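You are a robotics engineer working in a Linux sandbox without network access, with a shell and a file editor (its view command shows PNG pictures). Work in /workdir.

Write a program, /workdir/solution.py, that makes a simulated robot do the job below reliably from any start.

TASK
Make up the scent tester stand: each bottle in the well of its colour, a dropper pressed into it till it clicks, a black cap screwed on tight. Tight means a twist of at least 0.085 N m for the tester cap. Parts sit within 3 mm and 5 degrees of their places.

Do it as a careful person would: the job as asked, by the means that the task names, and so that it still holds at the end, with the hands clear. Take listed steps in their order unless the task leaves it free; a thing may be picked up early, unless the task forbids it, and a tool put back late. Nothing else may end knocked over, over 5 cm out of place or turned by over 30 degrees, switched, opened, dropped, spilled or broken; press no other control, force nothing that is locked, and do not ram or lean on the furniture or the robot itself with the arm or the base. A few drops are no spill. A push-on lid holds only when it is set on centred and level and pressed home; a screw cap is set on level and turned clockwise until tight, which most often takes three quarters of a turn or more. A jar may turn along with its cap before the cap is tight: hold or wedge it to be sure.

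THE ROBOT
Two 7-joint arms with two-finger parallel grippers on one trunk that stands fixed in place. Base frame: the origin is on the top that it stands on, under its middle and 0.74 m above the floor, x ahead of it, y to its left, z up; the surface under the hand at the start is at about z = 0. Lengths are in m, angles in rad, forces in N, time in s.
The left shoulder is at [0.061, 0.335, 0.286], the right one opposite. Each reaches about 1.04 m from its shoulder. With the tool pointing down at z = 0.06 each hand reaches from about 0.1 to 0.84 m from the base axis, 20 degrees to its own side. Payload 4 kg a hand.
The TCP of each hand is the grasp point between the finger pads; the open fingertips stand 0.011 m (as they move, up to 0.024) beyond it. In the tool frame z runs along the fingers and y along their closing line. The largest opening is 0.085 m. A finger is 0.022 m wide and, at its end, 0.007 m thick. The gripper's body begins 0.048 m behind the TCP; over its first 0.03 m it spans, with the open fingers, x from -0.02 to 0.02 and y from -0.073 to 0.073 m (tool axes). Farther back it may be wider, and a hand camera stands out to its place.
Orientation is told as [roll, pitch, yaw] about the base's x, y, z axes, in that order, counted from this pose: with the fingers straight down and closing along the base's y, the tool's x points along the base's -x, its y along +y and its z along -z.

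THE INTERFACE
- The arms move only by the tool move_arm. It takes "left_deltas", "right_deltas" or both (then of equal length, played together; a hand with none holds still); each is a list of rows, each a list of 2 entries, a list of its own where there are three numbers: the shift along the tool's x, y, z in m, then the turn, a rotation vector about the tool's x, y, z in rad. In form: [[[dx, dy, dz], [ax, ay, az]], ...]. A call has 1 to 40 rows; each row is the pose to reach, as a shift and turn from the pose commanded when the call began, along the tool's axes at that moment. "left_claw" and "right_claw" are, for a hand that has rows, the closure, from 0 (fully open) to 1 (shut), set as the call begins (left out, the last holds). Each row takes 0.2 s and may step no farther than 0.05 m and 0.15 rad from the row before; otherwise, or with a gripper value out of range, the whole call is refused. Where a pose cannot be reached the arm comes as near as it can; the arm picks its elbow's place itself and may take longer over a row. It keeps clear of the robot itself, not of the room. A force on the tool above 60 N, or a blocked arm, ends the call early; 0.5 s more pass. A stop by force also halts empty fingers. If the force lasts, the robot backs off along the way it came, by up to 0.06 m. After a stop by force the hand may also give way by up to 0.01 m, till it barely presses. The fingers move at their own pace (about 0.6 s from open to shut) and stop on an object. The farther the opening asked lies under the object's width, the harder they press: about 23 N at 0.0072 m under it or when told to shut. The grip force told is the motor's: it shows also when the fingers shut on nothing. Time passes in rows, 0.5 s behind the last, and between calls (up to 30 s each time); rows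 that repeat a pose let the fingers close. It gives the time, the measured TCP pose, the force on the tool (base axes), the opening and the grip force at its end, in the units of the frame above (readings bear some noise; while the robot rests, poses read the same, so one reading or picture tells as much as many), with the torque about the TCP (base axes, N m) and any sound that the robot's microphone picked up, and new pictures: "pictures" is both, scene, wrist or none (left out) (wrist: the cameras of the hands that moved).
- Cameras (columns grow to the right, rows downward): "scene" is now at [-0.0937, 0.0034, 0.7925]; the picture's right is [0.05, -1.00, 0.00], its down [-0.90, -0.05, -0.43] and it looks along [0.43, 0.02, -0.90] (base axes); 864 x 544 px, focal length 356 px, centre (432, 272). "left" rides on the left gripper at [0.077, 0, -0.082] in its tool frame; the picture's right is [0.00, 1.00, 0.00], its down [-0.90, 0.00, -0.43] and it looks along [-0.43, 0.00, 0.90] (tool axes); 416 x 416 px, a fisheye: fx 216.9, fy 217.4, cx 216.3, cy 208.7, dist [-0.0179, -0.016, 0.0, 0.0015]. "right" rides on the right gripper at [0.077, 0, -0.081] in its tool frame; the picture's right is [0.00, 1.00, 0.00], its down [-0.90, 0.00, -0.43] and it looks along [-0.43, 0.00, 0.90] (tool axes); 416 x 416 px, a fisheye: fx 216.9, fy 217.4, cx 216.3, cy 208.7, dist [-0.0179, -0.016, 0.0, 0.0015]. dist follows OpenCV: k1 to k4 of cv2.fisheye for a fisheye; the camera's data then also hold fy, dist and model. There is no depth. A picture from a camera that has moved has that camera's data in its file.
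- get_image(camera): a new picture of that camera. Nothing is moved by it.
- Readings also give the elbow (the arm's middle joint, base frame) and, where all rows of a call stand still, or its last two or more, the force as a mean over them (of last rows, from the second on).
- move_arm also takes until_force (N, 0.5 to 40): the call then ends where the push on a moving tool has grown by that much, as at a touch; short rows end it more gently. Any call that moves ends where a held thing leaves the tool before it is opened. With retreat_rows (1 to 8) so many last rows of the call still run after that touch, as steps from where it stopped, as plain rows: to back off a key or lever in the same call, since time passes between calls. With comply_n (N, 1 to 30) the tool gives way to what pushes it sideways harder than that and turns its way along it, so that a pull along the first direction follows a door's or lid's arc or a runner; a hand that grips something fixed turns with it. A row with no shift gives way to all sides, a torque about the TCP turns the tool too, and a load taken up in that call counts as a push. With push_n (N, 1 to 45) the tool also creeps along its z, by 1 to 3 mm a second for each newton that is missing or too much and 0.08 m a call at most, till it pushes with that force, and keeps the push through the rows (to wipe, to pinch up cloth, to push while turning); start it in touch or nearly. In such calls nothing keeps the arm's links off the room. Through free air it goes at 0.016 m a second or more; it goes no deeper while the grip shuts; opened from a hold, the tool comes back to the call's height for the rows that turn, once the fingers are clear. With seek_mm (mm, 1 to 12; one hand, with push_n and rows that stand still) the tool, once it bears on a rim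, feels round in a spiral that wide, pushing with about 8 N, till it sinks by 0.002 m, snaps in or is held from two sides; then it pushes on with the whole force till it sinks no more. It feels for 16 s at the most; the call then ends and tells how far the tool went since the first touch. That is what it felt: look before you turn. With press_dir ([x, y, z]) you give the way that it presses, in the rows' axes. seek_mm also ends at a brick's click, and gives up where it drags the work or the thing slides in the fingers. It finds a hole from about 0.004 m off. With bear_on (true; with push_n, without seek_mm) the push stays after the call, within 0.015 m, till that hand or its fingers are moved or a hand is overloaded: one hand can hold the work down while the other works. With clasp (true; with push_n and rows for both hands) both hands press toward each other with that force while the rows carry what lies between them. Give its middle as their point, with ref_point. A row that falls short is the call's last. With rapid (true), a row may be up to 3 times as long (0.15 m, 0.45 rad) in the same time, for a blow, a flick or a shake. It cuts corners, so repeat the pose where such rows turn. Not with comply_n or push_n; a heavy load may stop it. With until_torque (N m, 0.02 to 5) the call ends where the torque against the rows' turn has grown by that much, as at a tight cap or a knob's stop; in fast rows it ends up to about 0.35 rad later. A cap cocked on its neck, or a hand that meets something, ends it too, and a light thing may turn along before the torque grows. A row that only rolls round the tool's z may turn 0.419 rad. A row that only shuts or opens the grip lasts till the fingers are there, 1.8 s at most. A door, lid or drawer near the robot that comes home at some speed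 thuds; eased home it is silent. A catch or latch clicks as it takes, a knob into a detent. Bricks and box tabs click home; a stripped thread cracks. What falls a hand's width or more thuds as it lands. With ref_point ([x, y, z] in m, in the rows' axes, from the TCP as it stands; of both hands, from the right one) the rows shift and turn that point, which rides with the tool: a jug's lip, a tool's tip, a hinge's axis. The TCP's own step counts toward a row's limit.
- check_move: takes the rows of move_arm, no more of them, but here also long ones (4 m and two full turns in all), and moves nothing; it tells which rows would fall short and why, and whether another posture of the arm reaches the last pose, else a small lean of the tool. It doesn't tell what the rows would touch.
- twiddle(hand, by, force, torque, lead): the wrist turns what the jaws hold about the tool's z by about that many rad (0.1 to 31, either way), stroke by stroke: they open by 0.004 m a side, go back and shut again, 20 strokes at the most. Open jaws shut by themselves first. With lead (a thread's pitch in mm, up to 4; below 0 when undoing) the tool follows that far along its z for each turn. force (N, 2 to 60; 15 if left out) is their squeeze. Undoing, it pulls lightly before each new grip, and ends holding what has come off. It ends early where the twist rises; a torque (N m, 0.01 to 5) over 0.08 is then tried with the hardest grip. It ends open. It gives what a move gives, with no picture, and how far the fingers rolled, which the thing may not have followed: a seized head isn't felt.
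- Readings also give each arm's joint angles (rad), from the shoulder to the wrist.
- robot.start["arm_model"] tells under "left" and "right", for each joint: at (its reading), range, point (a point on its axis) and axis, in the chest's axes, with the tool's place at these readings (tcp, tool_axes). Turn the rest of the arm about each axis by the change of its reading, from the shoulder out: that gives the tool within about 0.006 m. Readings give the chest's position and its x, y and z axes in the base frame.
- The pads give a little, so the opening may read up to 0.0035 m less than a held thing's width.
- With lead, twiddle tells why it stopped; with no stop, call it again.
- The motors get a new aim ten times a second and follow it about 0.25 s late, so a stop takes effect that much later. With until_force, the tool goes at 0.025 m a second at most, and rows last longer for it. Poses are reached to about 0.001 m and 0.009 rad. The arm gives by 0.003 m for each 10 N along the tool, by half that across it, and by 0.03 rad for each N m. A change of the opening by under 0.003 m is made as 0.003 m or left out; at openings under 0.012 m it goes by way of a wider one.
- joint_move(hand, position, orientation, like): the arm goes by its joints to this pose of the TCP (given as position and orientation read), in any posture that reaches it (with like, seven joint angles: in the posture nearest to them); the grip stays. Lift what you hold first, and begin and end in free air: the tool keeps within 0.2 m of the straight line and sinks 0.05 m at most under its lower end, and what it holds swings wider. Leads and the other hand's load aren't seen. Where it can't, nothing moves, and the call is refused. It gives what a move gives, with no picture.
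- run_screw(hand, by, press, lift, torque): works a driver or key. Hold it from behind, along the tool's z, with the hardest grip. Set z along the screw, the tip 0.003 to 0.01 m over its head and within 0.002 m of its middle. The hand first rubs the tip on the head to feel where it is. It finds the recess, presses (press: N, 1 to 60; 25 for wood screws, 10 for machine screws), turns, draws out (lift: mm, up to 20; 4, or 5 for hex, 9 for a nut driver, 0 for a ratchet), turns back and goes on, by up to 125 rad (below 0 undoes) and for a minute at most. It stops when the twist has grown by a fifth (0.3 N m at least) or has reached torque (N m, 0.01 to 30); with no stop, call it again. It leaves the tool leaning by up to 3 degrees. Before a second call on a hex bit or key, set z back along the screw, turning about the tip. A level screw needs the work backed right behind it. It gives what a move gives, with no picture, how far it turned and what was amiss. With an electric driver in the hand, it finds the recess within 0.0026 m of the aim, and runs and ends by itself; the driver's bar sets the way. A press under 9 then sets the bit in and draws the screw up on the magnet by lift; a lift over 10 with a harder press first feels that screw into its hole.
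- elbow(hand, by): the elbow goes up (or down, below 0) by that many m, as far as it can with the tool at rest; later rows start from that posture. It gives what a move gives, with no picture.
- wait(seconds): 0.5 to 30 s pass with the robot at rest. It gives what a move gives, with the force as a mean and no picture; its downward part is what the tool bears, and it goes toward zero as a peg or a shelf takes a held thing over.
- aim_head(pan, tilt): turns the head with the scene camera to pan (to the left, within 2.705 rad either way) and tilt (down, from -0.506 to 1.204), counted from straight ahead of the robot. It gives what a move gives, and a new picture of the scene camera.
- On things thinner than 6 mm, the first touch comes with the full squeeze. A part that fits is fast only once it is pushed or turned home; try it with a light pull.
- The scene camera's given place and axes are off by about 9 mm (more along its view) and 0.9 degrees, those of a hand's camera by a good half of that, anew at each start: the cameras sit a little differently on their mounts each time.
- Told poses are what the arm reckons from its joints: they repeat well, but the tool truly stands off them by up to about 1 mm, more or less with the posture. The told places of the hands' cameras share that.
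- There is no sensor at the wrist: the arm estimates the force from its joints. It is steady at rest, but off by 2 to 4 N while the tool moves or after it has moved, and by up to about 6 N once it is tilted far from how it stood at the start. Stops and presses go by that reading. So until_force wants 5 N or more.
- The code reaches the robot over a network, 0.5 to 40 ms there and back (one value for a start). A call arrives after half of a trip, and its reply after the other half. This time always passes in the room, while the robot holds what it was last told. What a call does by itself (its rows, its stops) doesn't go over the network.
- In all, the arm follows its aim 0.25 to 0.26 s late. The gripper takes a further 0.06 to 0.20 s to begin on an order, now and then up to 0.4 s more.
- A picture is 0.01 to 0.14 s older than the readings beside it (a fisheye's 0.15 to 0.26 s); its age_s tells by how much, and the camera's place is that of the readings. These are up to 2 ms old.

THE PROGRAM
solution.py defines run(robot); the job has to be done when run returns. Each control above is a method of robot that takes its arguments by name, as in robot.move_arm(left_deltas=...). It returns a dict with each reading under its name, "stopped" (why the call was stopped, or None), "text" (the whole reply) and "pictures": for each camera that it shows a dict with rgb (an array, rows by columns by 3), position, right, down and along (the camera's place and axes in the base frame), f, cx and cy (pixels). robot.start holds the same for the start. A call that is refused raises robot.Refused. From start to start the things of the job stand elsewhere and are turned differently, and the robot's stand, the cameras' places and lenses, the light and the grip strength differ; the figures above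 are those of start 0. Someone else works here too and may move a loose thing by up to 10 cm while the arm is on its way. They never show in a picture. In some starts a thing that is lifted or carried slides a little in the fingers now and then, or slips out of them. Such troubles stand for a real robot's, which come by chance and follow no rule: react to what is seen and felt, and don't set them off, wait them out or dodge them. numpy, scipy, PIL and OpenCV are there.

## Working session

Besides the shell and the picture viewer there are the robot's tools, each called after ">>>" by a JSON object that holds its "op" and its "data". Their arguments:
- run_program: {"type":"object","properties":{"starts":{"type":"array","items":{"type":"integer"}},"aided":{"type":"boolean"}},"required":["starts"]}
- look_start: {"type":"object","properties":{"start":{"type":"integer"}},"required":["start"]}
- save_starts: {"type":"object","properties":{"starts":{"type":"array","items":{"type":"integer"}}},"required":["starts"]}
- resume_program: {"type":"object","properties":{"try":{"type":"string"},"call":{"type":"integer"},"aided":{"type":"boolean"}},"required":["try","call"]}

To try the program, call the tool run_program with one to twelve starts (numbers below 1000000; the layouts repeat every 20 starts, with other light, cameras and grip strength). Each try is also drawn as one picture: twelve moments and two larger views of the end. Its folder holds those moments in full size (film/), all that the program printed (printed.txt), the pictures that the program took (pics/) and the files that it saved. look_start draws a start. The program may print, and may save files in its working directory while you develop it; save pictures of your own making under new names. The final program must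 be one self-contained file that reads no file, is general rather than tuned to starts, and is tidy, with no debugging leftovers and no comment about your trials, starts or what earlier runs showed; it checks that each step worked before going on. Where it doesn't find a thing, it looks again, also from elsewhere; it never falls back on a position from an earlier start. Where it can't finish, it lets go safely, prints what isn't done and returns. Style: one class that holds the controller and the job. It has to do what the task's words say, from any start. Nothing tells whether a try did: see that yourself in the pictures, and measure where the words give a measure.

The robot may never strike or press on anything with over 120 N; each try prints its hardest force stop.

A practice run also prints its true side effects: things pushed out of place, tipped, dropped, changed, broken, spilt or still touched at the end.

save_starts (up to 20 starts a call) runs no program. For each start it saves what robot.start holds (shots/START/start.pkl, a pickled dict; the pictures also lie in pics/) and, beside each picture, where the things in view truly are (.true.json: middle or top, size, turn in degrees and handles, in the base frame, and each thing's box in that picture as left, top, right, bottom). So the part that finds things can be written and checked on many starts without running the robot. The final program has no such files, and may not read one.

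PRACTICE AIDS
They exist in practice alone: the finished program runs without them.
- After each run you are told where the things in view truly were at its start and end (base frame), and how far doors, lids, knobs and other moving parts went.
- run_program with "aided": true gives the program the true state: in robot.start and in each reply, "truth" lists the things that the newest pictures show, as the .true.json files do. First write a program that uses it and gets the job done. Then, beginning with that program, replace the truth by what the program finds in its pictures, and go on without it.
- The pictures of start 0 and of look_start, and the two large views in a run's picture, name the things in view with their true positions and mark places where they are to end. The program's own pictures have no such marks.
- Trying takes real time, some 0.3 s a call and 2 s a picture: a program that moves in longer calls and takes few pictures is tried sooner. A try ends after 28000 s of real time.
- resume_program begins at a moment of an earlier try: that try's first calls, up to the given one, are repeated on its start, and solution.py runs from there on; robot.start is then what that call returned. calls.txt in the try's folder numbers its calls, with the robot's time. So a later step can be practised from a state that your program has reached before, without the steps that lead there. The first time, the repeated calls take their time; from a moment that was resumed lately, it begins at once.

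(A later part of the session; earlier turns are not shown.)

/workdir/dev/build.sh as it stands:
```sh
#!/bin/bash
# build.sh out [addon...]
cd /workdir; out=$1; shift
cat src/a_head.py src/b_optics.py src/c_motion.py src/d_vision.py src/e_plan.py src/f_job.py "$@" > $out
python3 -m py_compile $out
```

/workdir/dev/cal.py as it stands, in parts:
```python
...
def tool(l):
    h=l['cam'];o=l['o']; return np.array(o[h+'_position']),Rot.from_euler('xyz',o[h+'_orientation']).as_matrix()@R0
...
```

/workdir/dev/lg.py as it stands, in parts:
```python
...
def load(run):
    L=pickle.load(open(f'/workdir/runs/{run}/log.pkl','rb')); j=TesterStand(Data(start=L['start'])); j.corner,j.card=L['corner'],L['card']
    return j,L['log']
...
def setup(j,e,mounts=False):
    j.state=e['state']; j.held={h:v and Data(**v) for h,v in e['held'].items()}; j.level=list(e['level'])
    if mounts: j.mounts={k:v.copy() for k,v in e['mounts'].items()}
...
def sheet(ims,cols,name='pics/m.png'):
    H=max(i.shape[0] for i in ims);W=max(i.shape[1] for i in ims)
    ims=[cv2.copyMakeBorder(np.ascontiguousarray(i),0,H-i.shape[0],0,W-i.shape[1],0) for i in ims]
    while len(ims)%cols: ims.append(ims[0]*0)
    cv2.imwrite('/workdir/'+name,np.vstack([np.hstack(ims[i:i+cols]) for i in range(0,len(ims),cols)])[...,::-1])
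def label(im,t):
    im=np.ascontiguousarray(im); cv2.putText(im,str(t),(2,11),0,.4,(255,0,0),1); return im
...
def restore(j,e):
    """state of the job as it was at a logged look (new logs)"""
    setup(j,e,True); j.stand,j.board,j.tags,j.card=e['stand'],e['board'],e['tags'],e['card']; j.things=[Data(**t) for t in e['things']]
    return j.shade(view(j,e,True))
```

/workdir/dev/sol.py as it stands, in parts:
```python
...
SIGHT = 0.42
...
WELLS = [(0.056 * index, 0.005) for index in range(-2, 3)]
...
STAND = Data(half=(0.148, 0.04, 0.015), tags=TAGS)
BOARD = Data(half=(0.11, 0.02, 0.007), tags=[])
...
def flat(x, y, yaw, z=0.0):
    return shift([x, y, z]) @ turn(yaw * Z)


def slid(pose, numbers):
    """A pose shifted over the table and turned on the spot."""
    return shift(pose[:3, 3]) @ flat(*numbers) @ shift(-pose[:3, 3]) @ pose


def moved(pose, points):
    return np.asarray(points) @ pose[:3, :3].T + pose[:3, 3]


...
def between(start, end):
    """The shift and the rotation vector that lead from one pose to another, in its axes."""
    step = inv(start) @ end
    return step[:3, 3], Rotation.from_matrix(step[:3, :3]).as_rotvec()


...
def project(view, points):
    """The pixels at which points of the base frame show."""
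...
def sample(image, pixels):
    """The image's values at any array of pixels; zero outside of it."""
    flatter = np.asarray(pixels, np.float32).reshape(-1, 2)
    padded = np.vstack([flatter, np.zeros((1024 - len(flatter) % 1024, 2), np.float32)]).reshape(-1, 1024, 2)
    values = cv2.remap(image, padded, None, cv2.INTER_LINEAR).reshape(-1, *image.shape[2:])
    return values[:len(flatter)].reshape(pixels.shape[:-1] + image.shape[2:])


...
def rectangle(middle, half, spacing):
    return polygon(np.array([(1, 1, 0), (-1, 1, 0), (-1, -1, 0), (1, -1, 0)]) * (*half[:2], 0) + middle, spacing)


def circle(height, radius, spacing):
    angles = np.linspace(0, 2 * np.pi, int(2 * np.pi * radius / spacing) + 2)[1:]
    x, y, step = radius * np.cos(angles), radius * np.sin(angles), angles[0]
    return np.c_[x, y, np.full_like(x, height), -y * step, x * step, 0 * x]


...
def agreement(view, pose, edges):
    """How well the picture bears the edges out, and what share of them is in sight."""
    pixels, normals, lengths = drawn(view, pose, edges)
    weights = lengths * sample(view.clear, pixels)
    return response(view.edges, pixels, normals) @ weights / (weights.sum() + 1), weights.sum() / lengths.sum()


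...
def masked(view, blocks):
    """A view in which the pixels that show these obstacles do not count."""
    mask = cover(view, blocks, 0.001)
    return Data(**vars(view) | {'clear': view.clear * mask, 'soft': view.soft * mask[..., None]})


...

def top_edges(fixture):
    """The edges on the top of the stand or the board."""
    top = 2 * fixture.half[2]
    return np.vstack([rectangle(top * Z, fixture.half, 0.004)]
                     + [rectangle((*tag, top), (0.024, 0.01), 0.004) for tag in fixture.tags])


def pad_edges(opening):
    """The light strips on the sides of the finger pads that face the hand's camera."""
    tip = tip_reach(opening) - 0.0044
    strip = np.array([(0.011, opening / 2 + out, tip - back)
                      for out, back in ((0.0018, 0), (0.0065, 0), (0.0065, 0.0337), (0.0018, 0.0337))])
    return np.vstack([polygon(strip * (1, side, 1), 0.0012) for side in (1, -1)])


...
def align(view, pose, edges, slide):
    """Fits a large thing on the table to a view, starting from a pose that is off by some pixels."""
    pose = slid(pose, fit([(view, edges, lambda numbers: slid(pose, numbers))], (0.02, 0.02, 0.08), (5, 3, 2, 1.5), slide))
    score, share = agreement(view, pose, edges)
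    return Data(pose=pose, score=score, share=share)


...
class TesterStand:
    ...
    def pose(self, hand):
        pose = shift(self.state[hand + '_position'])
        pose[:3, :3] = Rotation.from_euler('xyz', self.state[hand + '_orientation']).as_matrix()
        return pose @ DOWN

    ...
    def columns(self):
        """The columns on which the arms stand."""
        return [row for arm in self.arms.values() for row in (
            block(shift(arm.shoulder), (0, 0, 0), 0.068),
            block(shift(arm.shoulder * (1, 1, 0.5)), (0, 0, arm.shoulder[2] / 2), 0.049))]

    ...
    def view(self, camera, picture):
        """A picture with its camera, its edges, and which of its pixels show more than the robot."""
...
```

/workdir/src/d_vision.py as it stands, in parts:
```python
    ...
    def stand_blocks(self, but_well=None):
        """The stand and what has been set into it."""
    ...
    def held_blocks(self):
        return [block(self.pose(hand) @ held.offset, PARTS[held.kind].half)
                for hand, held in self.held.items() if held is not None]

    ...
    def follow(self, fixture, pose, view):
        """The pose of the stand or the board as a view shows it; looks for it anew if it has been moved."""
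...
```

```bash
cd /workdir; ls runs; grep -n "seek\|LOWERED\|SETBACK" runs/012_start4/trace.txt | cut -c1-420
```

```text
002_start1
003_start0
004_start0
005_start0
005_start17
005_start8
006_start0
007_start0
008_start0
009_start0
010_start0
011_start0
011_start1
011_start15
011_start19
012_start2
012_start3
012_start4
012_start5
012_start6
012_start7
012_start8
012_start9
61:  148.7 LOWERED bottle height 0.9
90:  182.7 LOWERED bottle height -0.4
119:  216.3 LOWERED bottle height 0.8
149:  258.8 LOWERED bottle height 0.6
178:  289.2 LOWERED bottle height 0.7
222:  344.7 LOWERED dropper height 1.2
268:  408.8    press<lower<lower l dt 4.3 [0.4423, 0.2787, 0.1159] w 0.0128 F [2.6, -0.8, 0.7] q [0.16, 0.42, 0.03, 2.04, -0.0, 0.63, -0.12]  {'push_n': 10.0, 'seek_mm': 4.0} ['the left tool went since the first touch: [-0.0019, 0.0013, -0.0064]', 'heard: snap', 'stopped in row 5 (left hand): it sank and bears again, or is held from two sides; the commanded pose is now th']
269:  408.8 LOWERED dropper height -0.5
313:  470.7 LOWERED dropper height 0.9
359:  550.7    press<lower<lower r dt 17.1 [0.4439, 0.1112, 0.1211] w 0.0125 F [-1.8, -1.8, 8.2] q [0.84, 0.78, -0.01, 1.31, -0.01, 1.0, 0.22]  {'push_n': 10.0, 'seek_mm': 4.0} ['the right tool went since the first touch: [-0.0003, 0.0, -0.0001]']
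360:  550.7 LOWERED dropper height 6.3
361:  550.7 SETBACK RuntimeError('the dropper does not go into its place') ['advance', 'insert', 'lower', 'lower']
373:  578.7    press<lower<lower r dt 17.2 [0.4441, 0.1104, 0.1211] w 0.0125 F [0.9, -2.7, 7.0] q [0.86, 0.78, 0.0, 1.31, 0.02, 1.01, -0.36]  {'push_n': 10.0, 'seek_mm': 4.0} ['the right tool went since the first touch: [-0.0005, -0.0009, -0.0001]']
374:  578.7 LOWERED dropper height 5.9
375:  578.7 SETBACK RuntimeError('the dropper does not go into its place') ['advance', 'insert', 'lower', 'lower']
387:  606.4    press<lower<lower r dt 17.1 [0.4447, 0.1102, 0.1219] w 0.0125 F [-1.2, 1.7, 7.3] q [0.87, 0.79, 0.01, 1.29, 0.02, 1.03, -0.89]  {'push_n': 10.0, 'seek_mm': 4.0} ['the right tool went since the first touch: [0.0005, -0.0008, 0.001]']
388:  606.4 LOWERED dropper height 6.9
389:  606.4 SETBACK RuntimeError('the dropper does not go into its place') ['advance', 'insert', 'lower', 'lower']
437:  677.8 LOWERED dropper height 2.2
482:  742.9    press<lower<lower l dt 8.6 [0.4436, 0.2232, 0.1159] w 0.0128 F [1.0, -1.5, 0.9] q [0.24, 0.45, -0.01, 1.98, -0.02, 0.67, 0.29]  {'push_n': 10.0, 'seek_mm': 4.0} ['the left tool went since the first touch: [-0.0028, 0.0032, -0.0052]', 'stopped in row 5 (left hand): it sank and bears again, or is held from two sides; the commanded pose is now th']
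483:  742.9 LOWERED dropper height -0.5
528:  798.0 LOWERED cap height -0.9
583:  922.5 LOWERED cap height -0.8
640: 1054.0 LOWERED cap height -1.4
699: 1194.2 LOWERED cap height -1.4
757: 1330.3 LOWERED cap height -1.0
```

```bash
cd /workdir; cat dev/t_aim.py dev/t_prep2.py dev/t_held2.py; OMP_NUM_THREADS=1 python3 dev/t_aim.py 012_start4 012_start5 2>&1 | tail -50
```

```text
from lg import *
import re,collections
np.set_printoptions(precision=1,suppress=True,linewidth=200)
R=collections.defaultdict(list)
for r in sys.argv[1:]:
    j,L=load(r); T=open(f'../runs/{r}/trace.txt').read().split('\n'); look=None
    for n,l in enumerate(T):
        if ' LOOK ' in l: look=int(l.split()[2])
        if ' AIM ' in l:
            e=L[look]; setup(j,e); h=e['camera']; held=e['held'][h]; tool=j.pose(h); kind=held['kind']
            pos=lambda l:np.array(eval(re.search(r'\[[^\]]*\]',l).group()))
            k=max(i for i in range(n) if 'go_on' in T[i]); p=pos(T[k]); p2=pos(T[n+1])
            near=lambda kind,c:min([t for t in e['truth'] if kind_of(t['name'])==kind] or [dict(centre=[9,9,9],tilt=0)],key=lambda t:norm(np.array(t['centre'])-c))
            t=near(kind,(tool@held['offset'])[:3,3]); st=[s for e2 in L[:look+1] for s in e2['truth'] if 'stand' in s['name']][-1]
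            target=moved(flat(*st['centre'][:2],np.radians(st['yaw'])),(*WELLS[held['well']],.049)); est=moved(e['stand'],(*WELLS[held['well']],.049))
            b=near('bottle',target)
            if kind!='bottle' and norm(b['centre']-target)<.005: target=np.array(b['centre'])
            miss=tool[:3,:3].T@((np.array(t['centre'])+p-tool[:3,3]-target)*(1,1,0))*1e3; miss2=tool[:3,:3].T@((np.array(t['centre'])+p2-tool[:3,3]-target)*(1,1,0))*1e3
            rest=' '.join(T[n:n+9]).split('LOOK')[0]; hgt=re.search(r'LOWERED \w+ height (\S+)',rest).group(1)
            row=np.r_[miss[:2],miss2[:2],(tool[:3,:3].T@(est-target))[:2]*1e3,t['tilt'],float(hgt)]
            if norm(miss)<15: R[kind].append(row)
            if 'seek_mm' in rest or 'SETBACK' in rest or (norm(miss[:2])>2 and norm(miss)<15): print(r,look,kind,row,'seek' if 'seek_mm' in rest else '',re.findall(r'first touch: (\S+ \S+ \S+)',rest),'FAIL' if 'SETBACK' in rest else '')
for k,A in R.items():
    A=np.array(A); print(k,len(A),'mean',A.mean(0),'sd',A.std(0),'max',abs(A).max(0))
"""cache held sequences (cropped views)"""
from lg import *
out=[]
for r in sys.argv[1:]:
    j,L=load(r); seq=None
    for i,e in enumerate(L):
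        hs=[h for h in HANDS if e['held'][h]]
        if not hs: seq=None; continue
        h=hs[0]
        if e['tag']=='set_down': seq=None; continue
        if e['tag']=='hand_over' and e['camera']==h: continue
        if e['tag'] not in('pick','hand_over','line_up'): continue
        I=[i] if e['camera']==h else [i-1,i]
        if seq is None or seq.hand!=h:
            seq=Data(run=r[4:],hand=h,held=dict(e['held'][h]),steps=[]); out.append(seq)
        V=[]
        for k in I:
            v=restore(j,L[k]); want=j.pose(h)@e['held'][h]['offset']; u=project(v,want[:3,3]); o=np.int32(u).clip(90,325)-90; sl=(slice(o[1],o[1]+181),slice(o[0],o[0]+181))
            V.append(Data(camera=v.camera,pose=v.pose,dist=v.dist,focal=v.focal,centre=v.centre-o,**{a:np.ascontiguousarray(getattr(v,a)[sl]) for a in('edges','soft','clear','rgb','grey')}))
        t=min([t for t in e['truth'] if kind_of(t['name'])==seq.held['kind']] or [None],key=lambda t:t and norm(np.array(t['centre'])-want[:3,3]))
        true=np.array(t['centre']) if t and norm(t['centre']-want[:3,3])<.02 else np.full(3,np.nan)
        seq.steps.append(Data(i=i,tag=e['tag'],views=V,state=e['state'],true=true,tilt=t and t['tilt']))
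pickle.dump(out,open(f'/tmp/held_{sys.argv[1]}.pkl','wb'))
from lg import *
import collections,glob
np.set_printoptions(precision=1,suppress=True,linewidth=200)
S=[s for f in sorted(glob.glob('/tmp/held_*.pkl')) for s in pickle.load(open(f,'rb'))]
j,_=load('012_start2'); R=collections.defaultdict(list)
for s in S:
    held=Data(**s.held); nominal=held.offset.copy(); j.held={s.hand:held,OTHER[s.hand]:None}
    for n,st in enumerate(s.steps[:3]):
        j.state=st.state; tool=j.pose(s.hand); true=moved(inv(tool),st.true); prior=held.offset[:3,3].copy()
        pose=j.check_held(s.hand,st.views)
        key=(held.kind,st.tag,'giver' if held.passable else 'taker',int(np.sign(nominal[0,3])) if held.passable else 0)
        R[key].append(np.r_[(true-nominal[:3,3]),(true-held.offset[:3,3]),true-moved(inv(tool),pose[:3,3]),np.mean(j.debug[1],0)[0]/1e3]*1e3)
        e=R[key][-1]
        if len(sys.argv)>1 and (abs(e[3])>1.8 or abs(e[5])>2.5): print(s.run,st.i,key,e)
for k in sorted(R):
    A=np.array(R[k]); print(k,len(A)); print('    mean',np.nanmean(A,0),'\n    sd  ',np.nanstd(A,0),'\n    max ',np.nanmax(abs(A),0), 'min score %.2f'%A[:,-1].min())
Traceback (most recent call last):
  File "/workdir/dev/t_aim.py", line 6, in <module>
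    j,L=load(r); T=open(f'../runs/{r}/trace.txt').read().split('\n'); look=None
                   ~~~~^^^^^^^^^^^^^^^^^^^^^^^^^^
FileNotFoundError: [Errno 2] No such file or directory: '../runs/012_start4/trace.txt'
```

```bash
cd /workdir/dev; ./build.sh dev/sol.py; export OMP_NUM_THREADS=1; python3 t_aim.py 012_start{2,3,4,5,6,7,8,9} 2>&1 | tail -50; sed -n 350,362p ../runs/012_start4/trace.txt | cut -c1-300
```

```text
012_start3 74 dropper [-2.   1.  -1.9  0.5 -1.2 -0.2  2.   2.7]  [] 
012_start3 84 dropper [1.3 0.8 0.9 0.9 0.4 1.  8.  3.2]  [] FAIL
012_start3 86 dropper [ 0.5  1.   0.2  1.7  0.2  1.2 15.   1.8]  [] FAIL
012_start3 88 dropper [ 1.   1.1 -0.3  0.6 -0.2  1.  15.   1.7]  [] FAIL
012_start3 101 dropper [-1.8 -1.7 -0.9 -0.1 -1.4 -0.7  2.   2.4]  [] 
012_start4 24 bottle [ 2.2  0.1  1.1  0.2  0.5  0.2  0.  -0.4]  [] 
012_start4 62 dropper [ 1.   0.9  1.9  1.1  0.6  0.1  6.  -0.5] seek ["[-0.0019, 0.0013, -0.0064]',"] 
012_start4 82 dropper [1.2 0.2 2.1 0.7 0.7 0.7 2.  6.3] seek ["[-0.0003, 0.0, -0.0001]']"] FAIL
012_start4 84 dropper [ 2.4  0.4  1.6 -0.7  1.4  0.1  3.   5.9] seek ["[-0.0005, -0.0009, -0.0001]']"] FAIL
012_start4 86 dropper [ 2.1  0.1  1.2 -0.6  1.1 -0.4  3.   6.9] seek ["[0.0005, -0.0008, 0.001]']"] FAIL
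012_start4 107 dropper [ 1.8 -0.   2.9  0.5  0.9  0.1  5.  -0.5] seek ["[-0.0028, 0.0032, -0.0052]',"] 
012_start4 117 cap [ 2.4 -0.1  2.2  0.1  1.7 -0.2  1.  -0.9]  [] 
012_start5 36 bottle [ 2.5 -0.   1.2 -0.3  0.4 -0.2  0.   0.1]  [] 
012_start5 97 dropper [ 0.4 -2.2 -0.3 -0.7 -0.1 -0.7  6.  -0. ]  [] 
012_start5 107 cap [ 4.5 -1.8  4.9 -1.4  4.2 -1.8  1.  -0.6] seek ["[0.0032, -0.0007, -0.011]',"] 
012_start6 62 dropper [ 1.3 -0.2  2.3  0.   0.7  0.3  4.   2. ] seek ["[-0.004, -0.0031, -0.0048]',"] 
012_start6 95 dropper [0.8 0.8 1.5 0.8 0.7 0.9 2.  1.3] seek ["[-0.0042, -0.0014, -0.005]',"] 
012_start8 82 dropper [ 1.2 -1.9  1.3 -1.3  0.2 -1.4  0.   0.9]  [] 
bottle 40 mean [ 0.3 -0.1  0.1  0.  -0.2 -0.1  0.1  0.6] sd [0.9 0.6 0.7 0.5 0.5 0.4 0.3 0.9] max [2.5 1.3 1.4 1.2 1.2 1.1 1.  2.5]
dropper 45 mean [ 0.5 -0.1  0.6  0.1  0.1 -0.1  3.5  1.7] sd [1.  0.8 1.  0.7 0.7 0.9 3.1 1.7] max [ 2.4  2.2  2.9  1.7  1.5  2.2 15.   6.9]
cap 35 mean [ 0.6  0.2  0.7  0.4  0.3  0.2  1.  -0.8] sd [0.9 0.7 1.  0.7 1.  0.6 0.4 0.3] max [4.5 1.8 4.9 1.5 4.2 1.8 2.  1.7]
  527.2 LOOK 81 right line_up
  527.2 HELD right dropper 1 change [0.0, 0.0, -0.2] turn -0.0 err [44.7, -29.2, 67.0] tilt 0.1 0 score [[0.51, 0.7]]
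  528.5    glide<reach<go_on r dt 1.3 [0.4435, 0.1098, 0.1491] w 0.0128 F [0.1, -0.5, -1.6] q [0.86, 0.75, 0.01, 1.27, -0.02, 1.08, 0.21]   
  529.5 LOOK 82 right line_up
  529.5 HELD right dropper 1 change [0.0, 0.0, -0.1] turn -0.0 err [46.3, -28.8, 36.6] tilt 0.1 0 score [[0.49, 0.7]]
  530.5    glide<reach<go_on r dt 1.0 [0.4435, 0.1099, 0.148] w 0.0128 F [0.5, -0.3, -1.0] q [0.86, 0.75, 0.01, 1.27, -0.02, 1.08, 0.21]   
  530.5 AIM dropper dropper insert well 4 miss [0.2, 56.1] tilt 0
  532.6    glide<lower<lower r dt 2.1 [0.4444, 0.1105, 0.1213] w 0.0128 F [0.9, -1.4, -0.2] q [0.85, 0.78, 0.0, 1.29, -0.02, 1.02, 0.22]  {'until_force': 7.0} ['stopped in row 2 (right hand): the force on the tool changed by as much as was asked; the commanded pose now l']
  533.6    glide<lower<lower r dt 1.0 [0.444, 0.1104, 0.1211] w 0.0128 F [0.9, -1.2, 0.4] q [0.85, 0.78, 0.0, 1.3, -0.02, 1.01, 0.22]  {'until_force': 7.0} ['stopped in row 1 (right hand): the force on the tool changed by as much as was asked; the commanded pose now l']
  550.7    press<lower<lower r dt 17.1 [0.4439, 0.1112, 0.1211] w 0.0125 F [-1.8, -1.8, 8.2] q [0.84, 0.78, -0.01, 1.31, -0.01, 1.0, 0.22]  {'push_n': 10.0, 'seek_mm': 4.0} ['the right tool went since the first touch: [-0.0003, 0.0, -0.0001]']
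  550.7 LOWERED dropper height 6.3
  550.7 SETBACK RuntimeError('the dropper does not go into its place') ['advance', 'insert', 'lower', 'lower']
  551.6    glide<rise<recover r dt 0.9 [0.4433, 0.1105, 0.1742] w 0.0125 F [0.2, -0.9, -0.1] q [0.84, 0.73, -0.01, 1.23, -0.01, 1.15, 0.21]   
```

```bash
cd /workdir/dev; export OMP_NUM_THREADS=1; cat > t_st.py <<'E'
from lg import *
np.set_printoptions(precision=2,suppress=True,linewidth=200)
j,L=load(sys.argv[1]); ims=[]
for i in map(int,sys.argv[2:]):
    e=L[i]; v=restore(j,e); st=[s for e2 in L[:i+1] for s in e2['truth'] if 'stand' in s['name']][-1]
    true=flat(*st['centre'][:2],np.radians(st['yaw']))
    new=j.follow(STAND,j.stand,v)
    for p in (j.stand,new): print(i,between(true,p)[0]*1e3,np.degrees(between(true,p)[1][2]))
    print(j.debug2.score,j.debug2.share)
    im=cv2.resize(v.rgb,None,fx=2,fy=2,interpolation=cv2.INTER_CUBIC)
    mv=masked(v,j.stand_blocks()[1:]+j.held_blocks()+j.columns())
    for u in project(v,moved(new,top_edges(STAND)[:,:3])):
        if sample(mv.clear,u)>.5: cv2.circle(im,tuple(np.int32(u*2+.5)),1,(255,0,0),-1)
    ims.append(im)
sheet(ims,2)
E
python3 t_st.py 012_start5 106 107
```

```text
106 [ 0.58 -0.2   0.  ] 0.11085233065727687
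106 [-3.37 -0.11  0.  ] 0.087994331058289
0.6405866369154951 0.3866731957876358
107 [-3.33 -0.14  0.  ] 0.06790149758900738
107 [-4.3  -0.09  0.  ] 0.06270661521656037
0.6874529775758297 0.3963463314440287
```

View /workdir/pics/m.png

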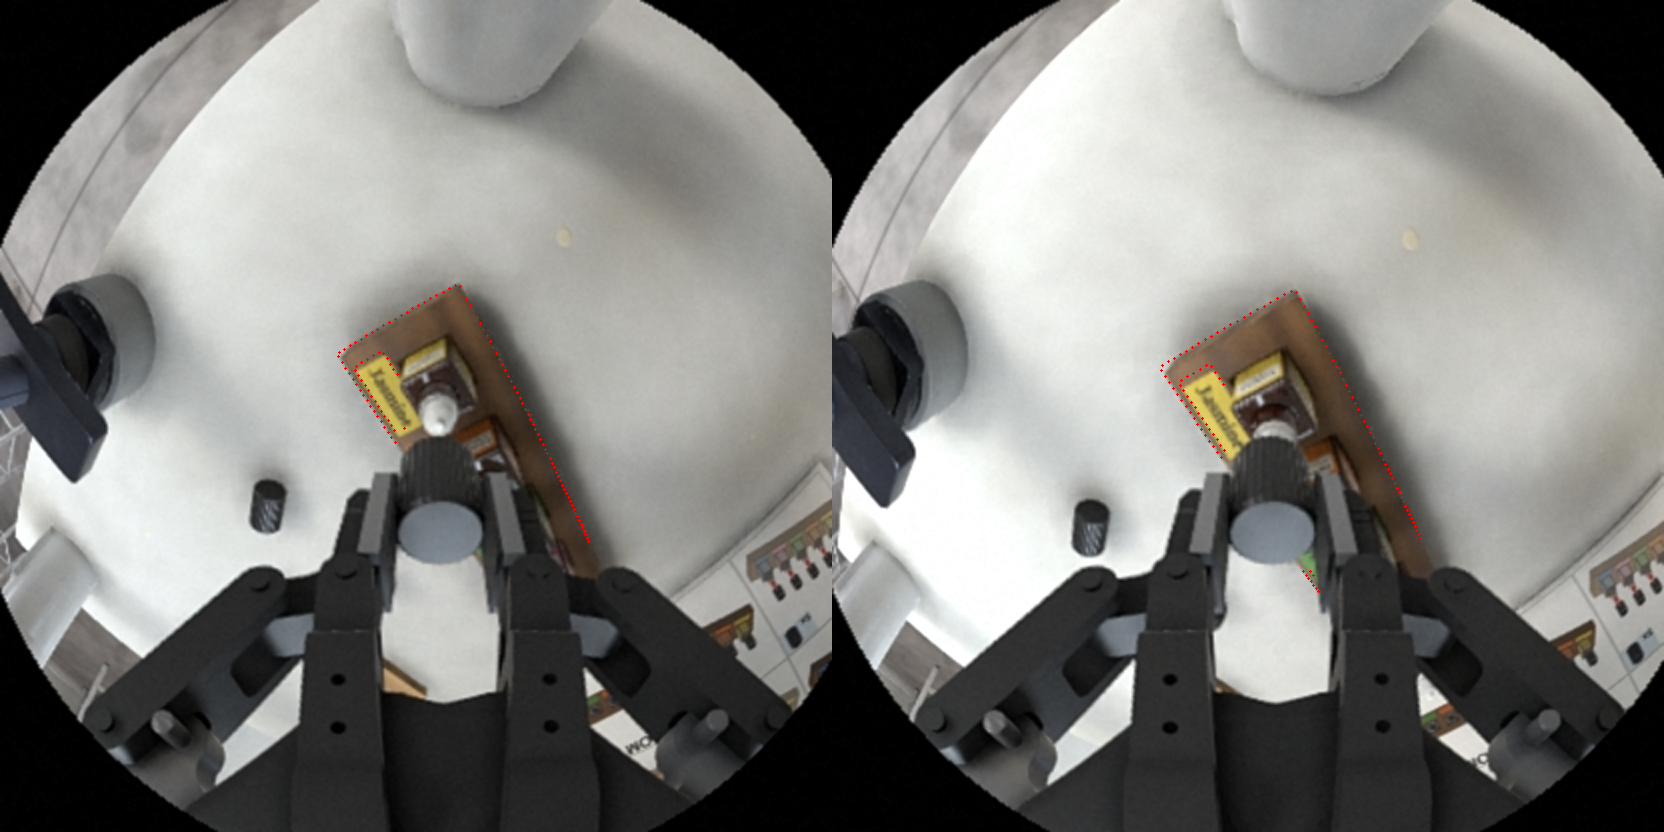

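```bash
cd /workdir; cp -r src src_bak2; python3 - <<'E'
import re
p='src/b_optics.py'; s=open(p).read()
old=s[s.index('def top_edges(fixture):'):s.index('def pad_edges')]
new='''def contour(fixture, view, pose):
    """The edges of the stand or the board that stand out in a view: its contour and its tags."""
    top = 2 * fixture.half[2]
    edges = rectangle(top * Z, fixture.half, 0.004)
    facing = (np.cross(edges[:, 3:], Z) * (moved(inv(pose), view.pose[:3, 3]) - edges[:, :3])).sum(1) > 0
    edges[facing, 2] = 0
    return np.vstack([edges] + [rectangle((*tag, top), (0.024, 0.01), 0.004) for tag in fixture.tags])


'''
s=s.replace(old,old+new); open(p,'w').write(s)
E
dev/build.sh dev/sol.py; cd dev; cat > t_st2.py <<'E'
from lg import *
np.set_printoptions(precision=2,suppress=True,linewidth=200)
out=[]
for r in sys.argv[1:]:
    j,L=load(r)
    for i,e in enumerate(L):
        if e['tag']!='line_up': continue
        st=[s for e2 in L[:i+1] for s in e2['truth'] if 'stand' in s['name']][-1]
        true=flat(*st['centre'][:2],np.radians(st['yaw']))
        setup(j,e,True); j.stand=e['stand']; v=view(j,e,True); mv=masked(v,j.stand_blocks()[1:]+j.held_blocks()+j.columns())
        w=(*WELLS[e['held'][e['camera']]['well']],0); row=[]
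        both=np.unique(np.vstack([top_edges(STAND),contour(STAND,v,j.stand)]),axis=0)
        for edges in (top_edges(STAND),contour(STAND,v,j.stand),both):
            f=align(mv,j.stand,edges,3); row+=[*(v.tool[:3,:3].T@(moved(f.pose,w)-moved(true,w)))[:2]*1e3,f.score]
        out.append(row+[f.share])
        if abs(np.array(row)[[0,1,3,4,6,7]]).max()>2: print(r,i,np.array(out[-1]))
A=np.array(out); print(len(A)); print('mean',A.mean(0),'\nsd',A.std(0),'\nmax',abs(A).max(0),'\nmin',A.min(0))
E
export OMP_NUM_THREADS=1; (python3 t_st2.py 012_start{2,3,4,5} > /tmp/a.txt &  python3 t_st2.py 012_start{6,7,8,9} > /tmp/b.txt; wait); cat /tmp/a.txt /tmp/b.txt
```

```text
012_start2 103 [-0.37  0.19  0.64 -2.02  0.55  0.49 -0.69  0.07  0.48  0.58]
012_start2 104 [-0.62  0.05  0.61 -2.08  0.21  0.52 -0.91 -0.01  0.43  0.53]
012_start2 113 [-0.42 -0.16  0.78 -3.2   1.33  0.52 -0.6  -0.12  0.56  0.55]
012_start2 114 [-0.55  0.04  0.74 -3.95  1.87  0.54 -0.67  0.08  0.52  0.52]
012_start2 123 [-0.27 -0.51  0.8  -3.23  1.18  0.56 -0.46 -0.38  0.56  0.56]
012_start2 124 [-0.32 -0.36  0.78 -3.71  1.62  0.57 -0.42 -0.31  0.52  0.53]
012_start4 127 [ 0.77  0.64  0.73 -2.11 -1.13  0.59  0.18  0.48  0.55  0.5 ]
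012_start5 61 [ 0.23 -1.15  0.8  -2.6   0.19  0.55  0.14 -1.18  0.64  0.78]
012_start5 106 [ 2.79 -1.93  0.64  0.26 -0.49  0.73  0.69 -0.71  0.57  0.49]
012_start5 107 [ 3.62 -2.33  0.69  0.01 -0.28  0.78  0.11 -0.43  0.62  0.49]
120
mean [ 0.08 -0.21  0.82 -0.29 -0.1   0.8  -0.05 -0.17  0.76  0.69] 
sd [0.59 0.54 0.1  0.84 0.56 0.15 0.41 0.47 0.14 0.12] 
max [3.62 2.33 1.1  3.95 1.87 1.16 1.08 1.42 1.1  0.96] 
min [-0.88 -2.33  0.57 -3.95 -1.29  0.49 -0.93 -1.42  0.43  0.42]
012_start6 52 [ 0.02  0.65  0.82 -2.2  -0.84  0.5  -0.18  0.57  0.66  0.66]
012_start6 85 [ 0.56  0.61  0.86 -2.26 -0.93  0.61  0.1   0.49  0.7   0.59]
012_start7 73 [ 0.94 -0.29  0.75 -2.24 -2.12  0.57  0.86 -0.34  0.54  0.53]
012_start7 114 [ 1.15 -0.25  0.77 -2.65 -2.24  0.56  1.06 -0.2   0.54  0.52]
012_start9 134 [ 0.13  0.7   0.7  -2.26 -0.83  0.45 -0.09  0.6   0.44  0.55]
012_start9 135 [-0.27  0.67  0.7  -3.3  -1.32  0.48 -0.35  0.57  0.43  0.52]
120
mean [-0.14  0.15  0.83 -0.5  -0.01  0.78 -0.23  0.13  0.74  0.66] 
sd [0.52 0.46 0.13 0.71 0.6  0.17 0.52 0.45 0.18 0.12] 
max [1.66 0.96 1.15 3.3  2.24 1.15 1.68 0.96 1.15 0.91] 
min [-1.66 -0.92  0.48 -3.3  -2.24  0.34 -1.68 -0.83  0.41  0.37]
```

```bash
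cd /workdir; python3 - <<'E'
p='src/b_optics.py'; s=open(p).read()
old=s[s.index('def contour(fixture'):s.index('def pad_edges')]
new='''def foot_edges(fixture, view, pose):
    """The lower edges of those sides of the stand or the board that face a view."""
    edges = rectangle(0 * Z, fixture.half, 0.004)
    return edges[(np.cross(edges[:, 3:], Z) * (moved(inv(pose), view.pose[:3, 3]) - edges[:, :3])).sum(1) > 0]


'''
s=s.replace(old,new); open(p,'w').write(s)
E
dev/build.sh dev/sol.py; cd dev; cat > t_st3.py <<'E'
from lg import *
import collections
np.set_printoptions(precision=2,suppress=True,linewidth=200)
R=collections.defaultdict(list); rng=np.random.default_rng(0)
for r in sys.argv[1:]:
    j,L=load(r)
    for i,e in enumerate(L):
        if e['tag'] not in('line_up','close_in','look_at','set_down') or e['tags'] is None or i%2: continue
        setup(j,e,True); j.stand=e['stand']; j.board=e['board']; v=view(j,e,True)
        for name,fx,pose in (('stand',STAND,j.stand),('board',BOARD,j.board)):
            st=[s for e2 in L[:i+1] for s in e2['truth'] if name in s['name']][-1]
            true=flat(*st['centre'][:2],np.radians(st['yaw']))
            if pose is None or norm(pose[:3,3]-v.pose[:3,3])>SIGHT: continue
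            mv=masked(v,j.stand_blocks()[fx is STAND:]+j.held_blocks()+j.columns())
            def go(pose,foot):
                ed=top_edges(fx); f=align(mv,pose,np.vstack([ed,foot_edges(fx,v,pose)]) if foot else ed,3)
                return f.pose,*agreement(mv,f.pose,ed),f.score
            a,b=go(pose,0),go(pose,1)
            if b[2]<.35: continue
            row=[norm(a[0][:2,3]-true[:2,3])*1e3,norm(b[0][:2,3]-true[:2,3])*1e3,a[1],b[1],b[3],b[2],norm(pose[:3,3]-v.pose[:3,3])]
            R[name].append(row)
            if row[1]>3 or row[3]<.35: print(r,i,name,np.array(row))
            d=rng.uniform(.015,.1); an=rng.uniform(0,7); c=go(slid(pose,(d*np.cos(an),d*np.sin(an),rng.normal()*.1)),1)
            if c[2]>.35 and norm(c[0][:2,3]-true[:2,3])>.006: R[name+' wrong'].append([c[1],c[3]])
for k,A in R.items():
    A=np.array(A); print(k,len(A)); print(np.percentile(A,[0,2,10,50,90,98,100],axis=0))
E
export OMP_NUM_THREADS=1; (python3 t_st3.py 012_start{2,3,4,5} > /tmp/a.txt &  python3 t_st3.py 012_start{6,7,8,9} > /tmp/b.txt; wait); cat /tmp/a.txt /tmp/b.txt
```

```text
Traceback (most recent call last):
Traceback (most recent call last):
  File "/workdir/dev/t_st3.py", line 11, in <module>
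    st=[s for e2 in L[:i+1] for s in e2['truth'] if name in s['name']][-1]
       ~~~~~~~~~~~~~~~~~~~~~~~~~~~~~~~~~~~~~~~~~~~~~~~~~~~~~~~~~~~~~~~^^^^
  File "/workdir/dev/t_st3.py", line 11, in <module>
    st=[s for e2 in L[:i+1] for s in e2['truth'] if name in s['name']][-1]
       ~~~~~~~~~~~~~~~~~~~~~~~~~~~~~~~~~~~~~~~~~~~~~~~~~~~~~~~~~~~~~~~^^^^
IndexError: list index out of range
IndexError: list index out of range
```

```bash
cd /workdir/dev; export OMP_NUM_THREADS=1; python3 - <<'E'
from lg import *
j,L=load('012_start2')
print(sorted({t['name'] for e in L for t in e['truth']}))
print(L[3]['truth'][:3])
E
ls ../shots/2; python3 -c "
import json,glob
for f in glob.glob('/workdir/shots/2/**/*scene*.true.json',recursive=True): print([ (t['name']) for t in json.load(open(f))['things']] if isinstance(json.load(open(f)),dict) else [t['name'] for t in json.load(open(f))])"; cat t_board.py
```

```text
['apple tester', 'dropper insert', 'jasmine tester', 'orange tester', 'peony tester', 'sandalwood tester', 'tester cap', 'tester stand']
[{'name': 'tester stand', 'centre': [0.26, 0.077, 0.015], 'size': [0.296, 0.08, 0.03], 'yaw': 55.0, 'tilt': 0, 'foot_top_z': [0.0, 0.03]}, {'name': 'jasmine tester', 'centre': [0.485, 0.1, 0.037], 'size': [0.03, 0.03, 0.074], 'yaw': -108.0, 'tilt': 0, 'foot_top_z': [0.0, 0.074]}, {'name': 'orange tester', 'centre': [0.447, 0.162, 0.037], 'size': [0.03, 0.03, 0.074], 'yaw': -118.0, 'tilt': 0, 'foot_top_z': [0.0, 0.074]}]
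pics
start.pkl
['tester stand', 'jasmine tester', 'orange tester', 'apple tester', 'peony tester', 'sandalwood tester', 'dropper insert', 'tester cap', 'dropper insert', 'tester cap', 'dropper insert', 'tester cap', 'dropper insert', 'tester cap', 'dropper insert', 'tester cap']
from t_cal import *
ims=[]
for r,I in (('011_start0',(55,93,64)),('011_start1',(63,51,46)),('011_start19',(44,50))):
    j,L=loaded(r)
    print(r,j.board[:2,3],np.degrees(heading(j.board[:3,0])),[t for e in L for t in e['truth'] if 'board' in t['name']][:1])
    for i in I:
        v=j.shade(view(j,L[i])); im=draw(v,j.board,top_edges(BOARD),s=1); ims.append(label(draw(v,j.stand,top_edges(STAND),im,s=1),i))
        g=moved(j.board,plane_grid(np.linspace(-.11,.11,40),np.linspace(-.012,.012,5),.014)); px=project(v,g); c=sample(v.clear,px)
        print(i,(sample(norm(v.tone,axis=2),px)>.2)[c>.9].mean(),np.median(sample(norm(v.tone,axis=2),px)[c>.9]))
sheet(ims,4)
```

```bash
cd /workdir/dev; export OMP_NUM_THREADS=1; python3 - <<'E'
s=open('t_st3.py').read()
s=s.replace("""            st=[s for e2 in L[:i+1] for s in e2['truth'] if name in s['name']][-1]
            true=flat(*st['centre'][:2],np.radians(st['yaw']))
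""","""            st=[s for e2 in L[:i+1] for s in e2['truth'] if 'stand' in s['name']][-1]
            true=flat(*st['centre'][:2],np.radians(st['yaw']))
            if fx is BOARD: true=np.median([e2['board'] for e2 in L if e2['board'] is not None],axis=0)
""")
open('t_st3.py','w').write(s)
E
(python3 t_st3.py 012_start{2,3,4,5} > /tmp/a.txt &  python3 t_st3.py 012_start{6,7,8,9} > /tmp/b.txt; wait); cat /tmp/a.txt /tmp/b.txt
```

```text
012_start2 18 board [3.18 3.5  0.88 0.86 0.82 0.78 0.34]
012_start2 42 board [13.8   3.85  0.78  0.77  0.82  0.81  0.37]
012_start2 62 board [0.57 4.67 0.91 0.45 0.39 0.44 0.29]
012_start2 72 board [2.81 3.26 0.8  0.78 0.79 1.   0.39]
012_start2 136 board [0.53 3.58 0.72 0.52 0.39 0.47 0.34]
stand 85
[[0.04 0.11 0.53 0.43 0.43 0.35 0.17]
 [0.16 0.18 0.54 0.53 0.45 0.38 0.17]
 [0.24 0.24 0.63 0.59 0.56 0.43 0.2 ]
 [0.56 0.64 0.8  0.79 0.75 0.6  0.27]
 [1.35 1.48 0.98 0.97 0.94 0.82 0.36]
 [2.41 2.58 1.03 1.03 1.03 0.93 0.42]
 [3.37 2.84 1.1  1.1  1.1  1.   0.42]]
stand wrong 71
[[-0.07  0.  ]
 [ 0.    0.01]
 [ 0.02  0.02]
 [ 0.08  0.09]
 [ 0.26  0.23]
 [ 0.46  0.44]
 [ 0.56  0.51]]
board 72
[[ 0.11  0.2   0.6   0.45  0.39  0.35  0.17]
 [ 0.15  0.24  0.61  0.48  0.4   0.35  0.18]
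 [ 0.27  0.36  0.72  0.69  0.64  0.43  0.23]
 [ 0.73  0.96  0.95  0.94  0.85  0.75  0.31]
 [ 2.13  2.24  1.26  1.26  1.09  1.    0.39]
 [ 9.34  3.73  1.34  1.3   1.28  1.    0.42]
 [17.75  4.67  1.36  1.31  1.29  1.    0.42]]
board wrong 59
[[-0.1   0.01]
 [-0.01  0.01]
 [ 0.02  0.03]
 [ 0.16  0.15]
 [ 0.75  0.68]
 [ 0.88  0.97]
 [ 1.1   1.05]]
012_start8 14 stand [1.51 3.14 0.64 0.58 0.61 0.46 0.41]
012_start8 18 board [3.22 3.2  0.99 0.99 0.85 0.62 0.22]
012_start8 30 board [3.24 3.25 1.1  1.1  0.97 0.99 0.22]
012_start8 42 board [3.66 3.6  1.04 1.03 0.9  0.9  0.22]
012_start8 44 board [4.04 4.02 1.14 1.13 1.14 0.79 0.38]
012_start8 62 board [3.24 3.27 0.87 0.8  0.61 0.76 0.26]
012_start8 64 board [3.21 3.65 0.8  0.79 0.76 1.   0.35]
012_start8 72 board [4.42 4.46 1.13 1.12 1.08 0.87 0.29]
012_start8 82 board [3.64 3.63 1.06 1.06 1.02 0.72 0.29]
012_start8 92 board [1.73 3.01 1.11 1.09 1.04 0.9  0.33]
012_start8 104 board [3.48 3.51 0.73 0.73 0.7  1.   0.28]
012_start8 106 board [13.56 13.15  0.66  0.67  0.64  0.78  0.32]
012_start8 116 board [12.45 12.49  0.64  0.64  0.64  0.84  0.3 ]
012_start8 126 board [12.01 11.49  0.46  0.47  0.42  0.68  0.29]
012_start8 134 board [9.85 9.89 0.83 0.82 0.84 0.48 0.3 ]
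012_start9 40 stand [1.6  3.26 0.79 0.72 0.7  0.42 0.4 ]
012_start9 106 board [1.16 7.28 1.11 0.42 0.26 0.35 0.32]
stand 76
[[0.04 0.09 0.46 0.41 0.41 0.37 0.16]
 [0.17 0.15 0.53 0.52 0.44 0.38 0.18]
 [0.35 0.31 0.64 0.62 0.53 0.42 0.21]
 [0.66 0.69 0.8  0.79 0.71 0.62 0.26]
 [1.28 1.54 1.02 1.02 1.   0.76 0.32]
 [1.57 2.57 1.11 1.11 1.11 0.84 0.4 ]
 [1.73 3.26 1.15 1.15 1.15 0.95 0.41]]
stand wrong 64
[[-0.    0.  ]
 [ 0.    0.01]
 [ 0.02  0.02]
 [ 0.08  0.09]
 [ 0.29  0.21]
 [ 0.43  0.39]
 [ 0.59  0.59]]
board 53
[[ 0.16  0.22  0.46  0.42  0.26  0.35  0.15]
 [ 0.34  0.35  0.51  0.42  0.4   0.37  0.17]
 [ 0.47  0.48  0.64  0.59  0.56  0.48  0.22]
 [ 1.38  1.61  0.84  0.82  0.76  0.81  0.29]
 [ 4.18  4.37  1.13  1.12  1.04  1.    0.37]
 [12.43 12.45  1.2   1.18  1.17  1.    0.4 ]
 [13.56 13.15  1.22  1.19  1.21  1.    0.42]]
board wrong 42
[[-0.01  0.02]
 [-0.01  0.02]
 [ 0.04  0.03]
 [ 0.11  0.09]
 [ 0.62  0.5 ]
 [ 0.78  0.68]
 [ 0.78  0.78]]
```

```bash
cd /workdir/dev; export OMP_NUM_THREADS=1; cat > t_moved.py <<'E'
from lg import *
for r in sys.argv[1:]:
    j,L=load(r); seed=int(r.split('start')[1])
    import json
    T0=json.load(open(glob.glob(f'/workdir/shots/{seed%20}/**/*scene*.true.json',recursive=True)[0])); T0=T0['things'] if isinstance(T0,dict) else T0
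    known=[(t['name'],np.array(t['centre'])) for t in T0]
    for i,e in enumerate(L):
        for t in e['truth'] or []:
            c=np.array(t['centre'])
            if c[2]<.04 and min([norm(c-k) for n,k in known if n==t['name']] or [1])>.004:
                print(r,i,e['tag'],'t',e['state']['t'],t['name'],c,t['tilt'],'nearest %.3f'%min([norm(c-k) for n,k in known if n==t['name']] or [1])); known.append((t['name'],c))
E
python3 t_moved.py 012_start{2,3,4,5,6,7,8,9}; ls ../runs/012_start2; cat ../runs/012_start2/printed.txt; grep -c . ../runs/012_start2/calls.txt
```

```text
012_start3 90 set_down t 602.7 dropper insert [ 0.393 -0.016  0.008] 103 nearest 0.110
012_start4 88 set_down t 626.0 dropper insert [0.239 0.087 0.008] 103 nearest 0.026
012_start5 9 look_at t 53.1 dropper board [ 0.357 -0.098  0.007] 0 nearest 1.000
012_start5 88 set_down t 570.3 dropper insert [ 0.41  -0.239  0.007] 102 nearest 0.072
012_start6 131 hand_over t 1095.4 dropper board [ 0.38  -0.265  0.007] 0 nearest 1.000
012_start6 141 set_down t 1225.4 tester cap [ 0.197 -0.087  0.013] 90 nearest 0.049
012_start8 105 close_in t 742.9 tester cap [ 0.36  -0.257  0.013] 90 nearest 0.075
012_start9 40 look_at t 259.7 jasmine tester [0.264 0.36  0.015] 90 nearest 0.079
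012_start9 45 set_down t 290.1 jasmine tester [0.321 0.268 0.015] 90 nearest 0.108
012_start9 106 set_down t 680.6 dropper insert [0.321 0.088 0.007] 102 nearest 0.081
012_start9 161 set_down t 1292.8 tester cap [0.29  0.063 0.013] 90 nearest 0.132
calls.txt
film
film.png
log.pkl
pics
printed.txt
solution.py
trace.txt
END t 1297.4 level [3, 3, 3, 3, 3] pics 146
732
```

```bash
cd /workdir/dev; export OMP_NUM_THREADS=1; cat > t_bd.py <<'E'
from lg import *
j,L=load(sys.argv[1]); ims=[]
for i in map(int,sys.argv[2:]):
    e=L[i]; v=restore(j,e); im=cv2.resize(v.rgb,None,fx=1.25,fy=1.25,interpolation=cv2.INTER_CUBIC)
    new=j.follow(BOARD,j.board,v)
    for p,c in((j.board,(255,0,0)),(new,(0,200,0))):
        for u in project(v,moved(p,top_edges(BOARD)[:,:3])): cv2.circle(im,tuple(np.int32(u*1.25)),0,c,-1)
    ims.append(label(im,i))
sheet(ims,3)
E
python3 t_bd.py 012_start8 92 104 105 106 116 134; grep -h SETBACK ../runs/012_start{5,6,8,9}/trace.txt | cut -c1-200
```

```text
  972.2 SETBACK Refused('it found no way there; nothing moved') ['advance', 'insert', 'line_up', 'attempt', 'travel', 'swing', 'command', 'command', 'call', '_answer']
  248.8 SETBACK RuntimeError('the bottle slipped out of the left hand') ['advance', 'pick', 'pick', 'reach', 'glide', 'command', 'command']
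  622.0 SETBACK RuntimeError('the left hand got no proper hold on the dropper') ['advance', 'hand_over']
  642.9 SETBACK RuntimeError('the left hand got no proper hold on the dropper') ['advance', 'hand_over']
  663.5 SETBACK RuntimeError('the left hand got no proper hold on the dropper') ['advance', 'hand_over']
```

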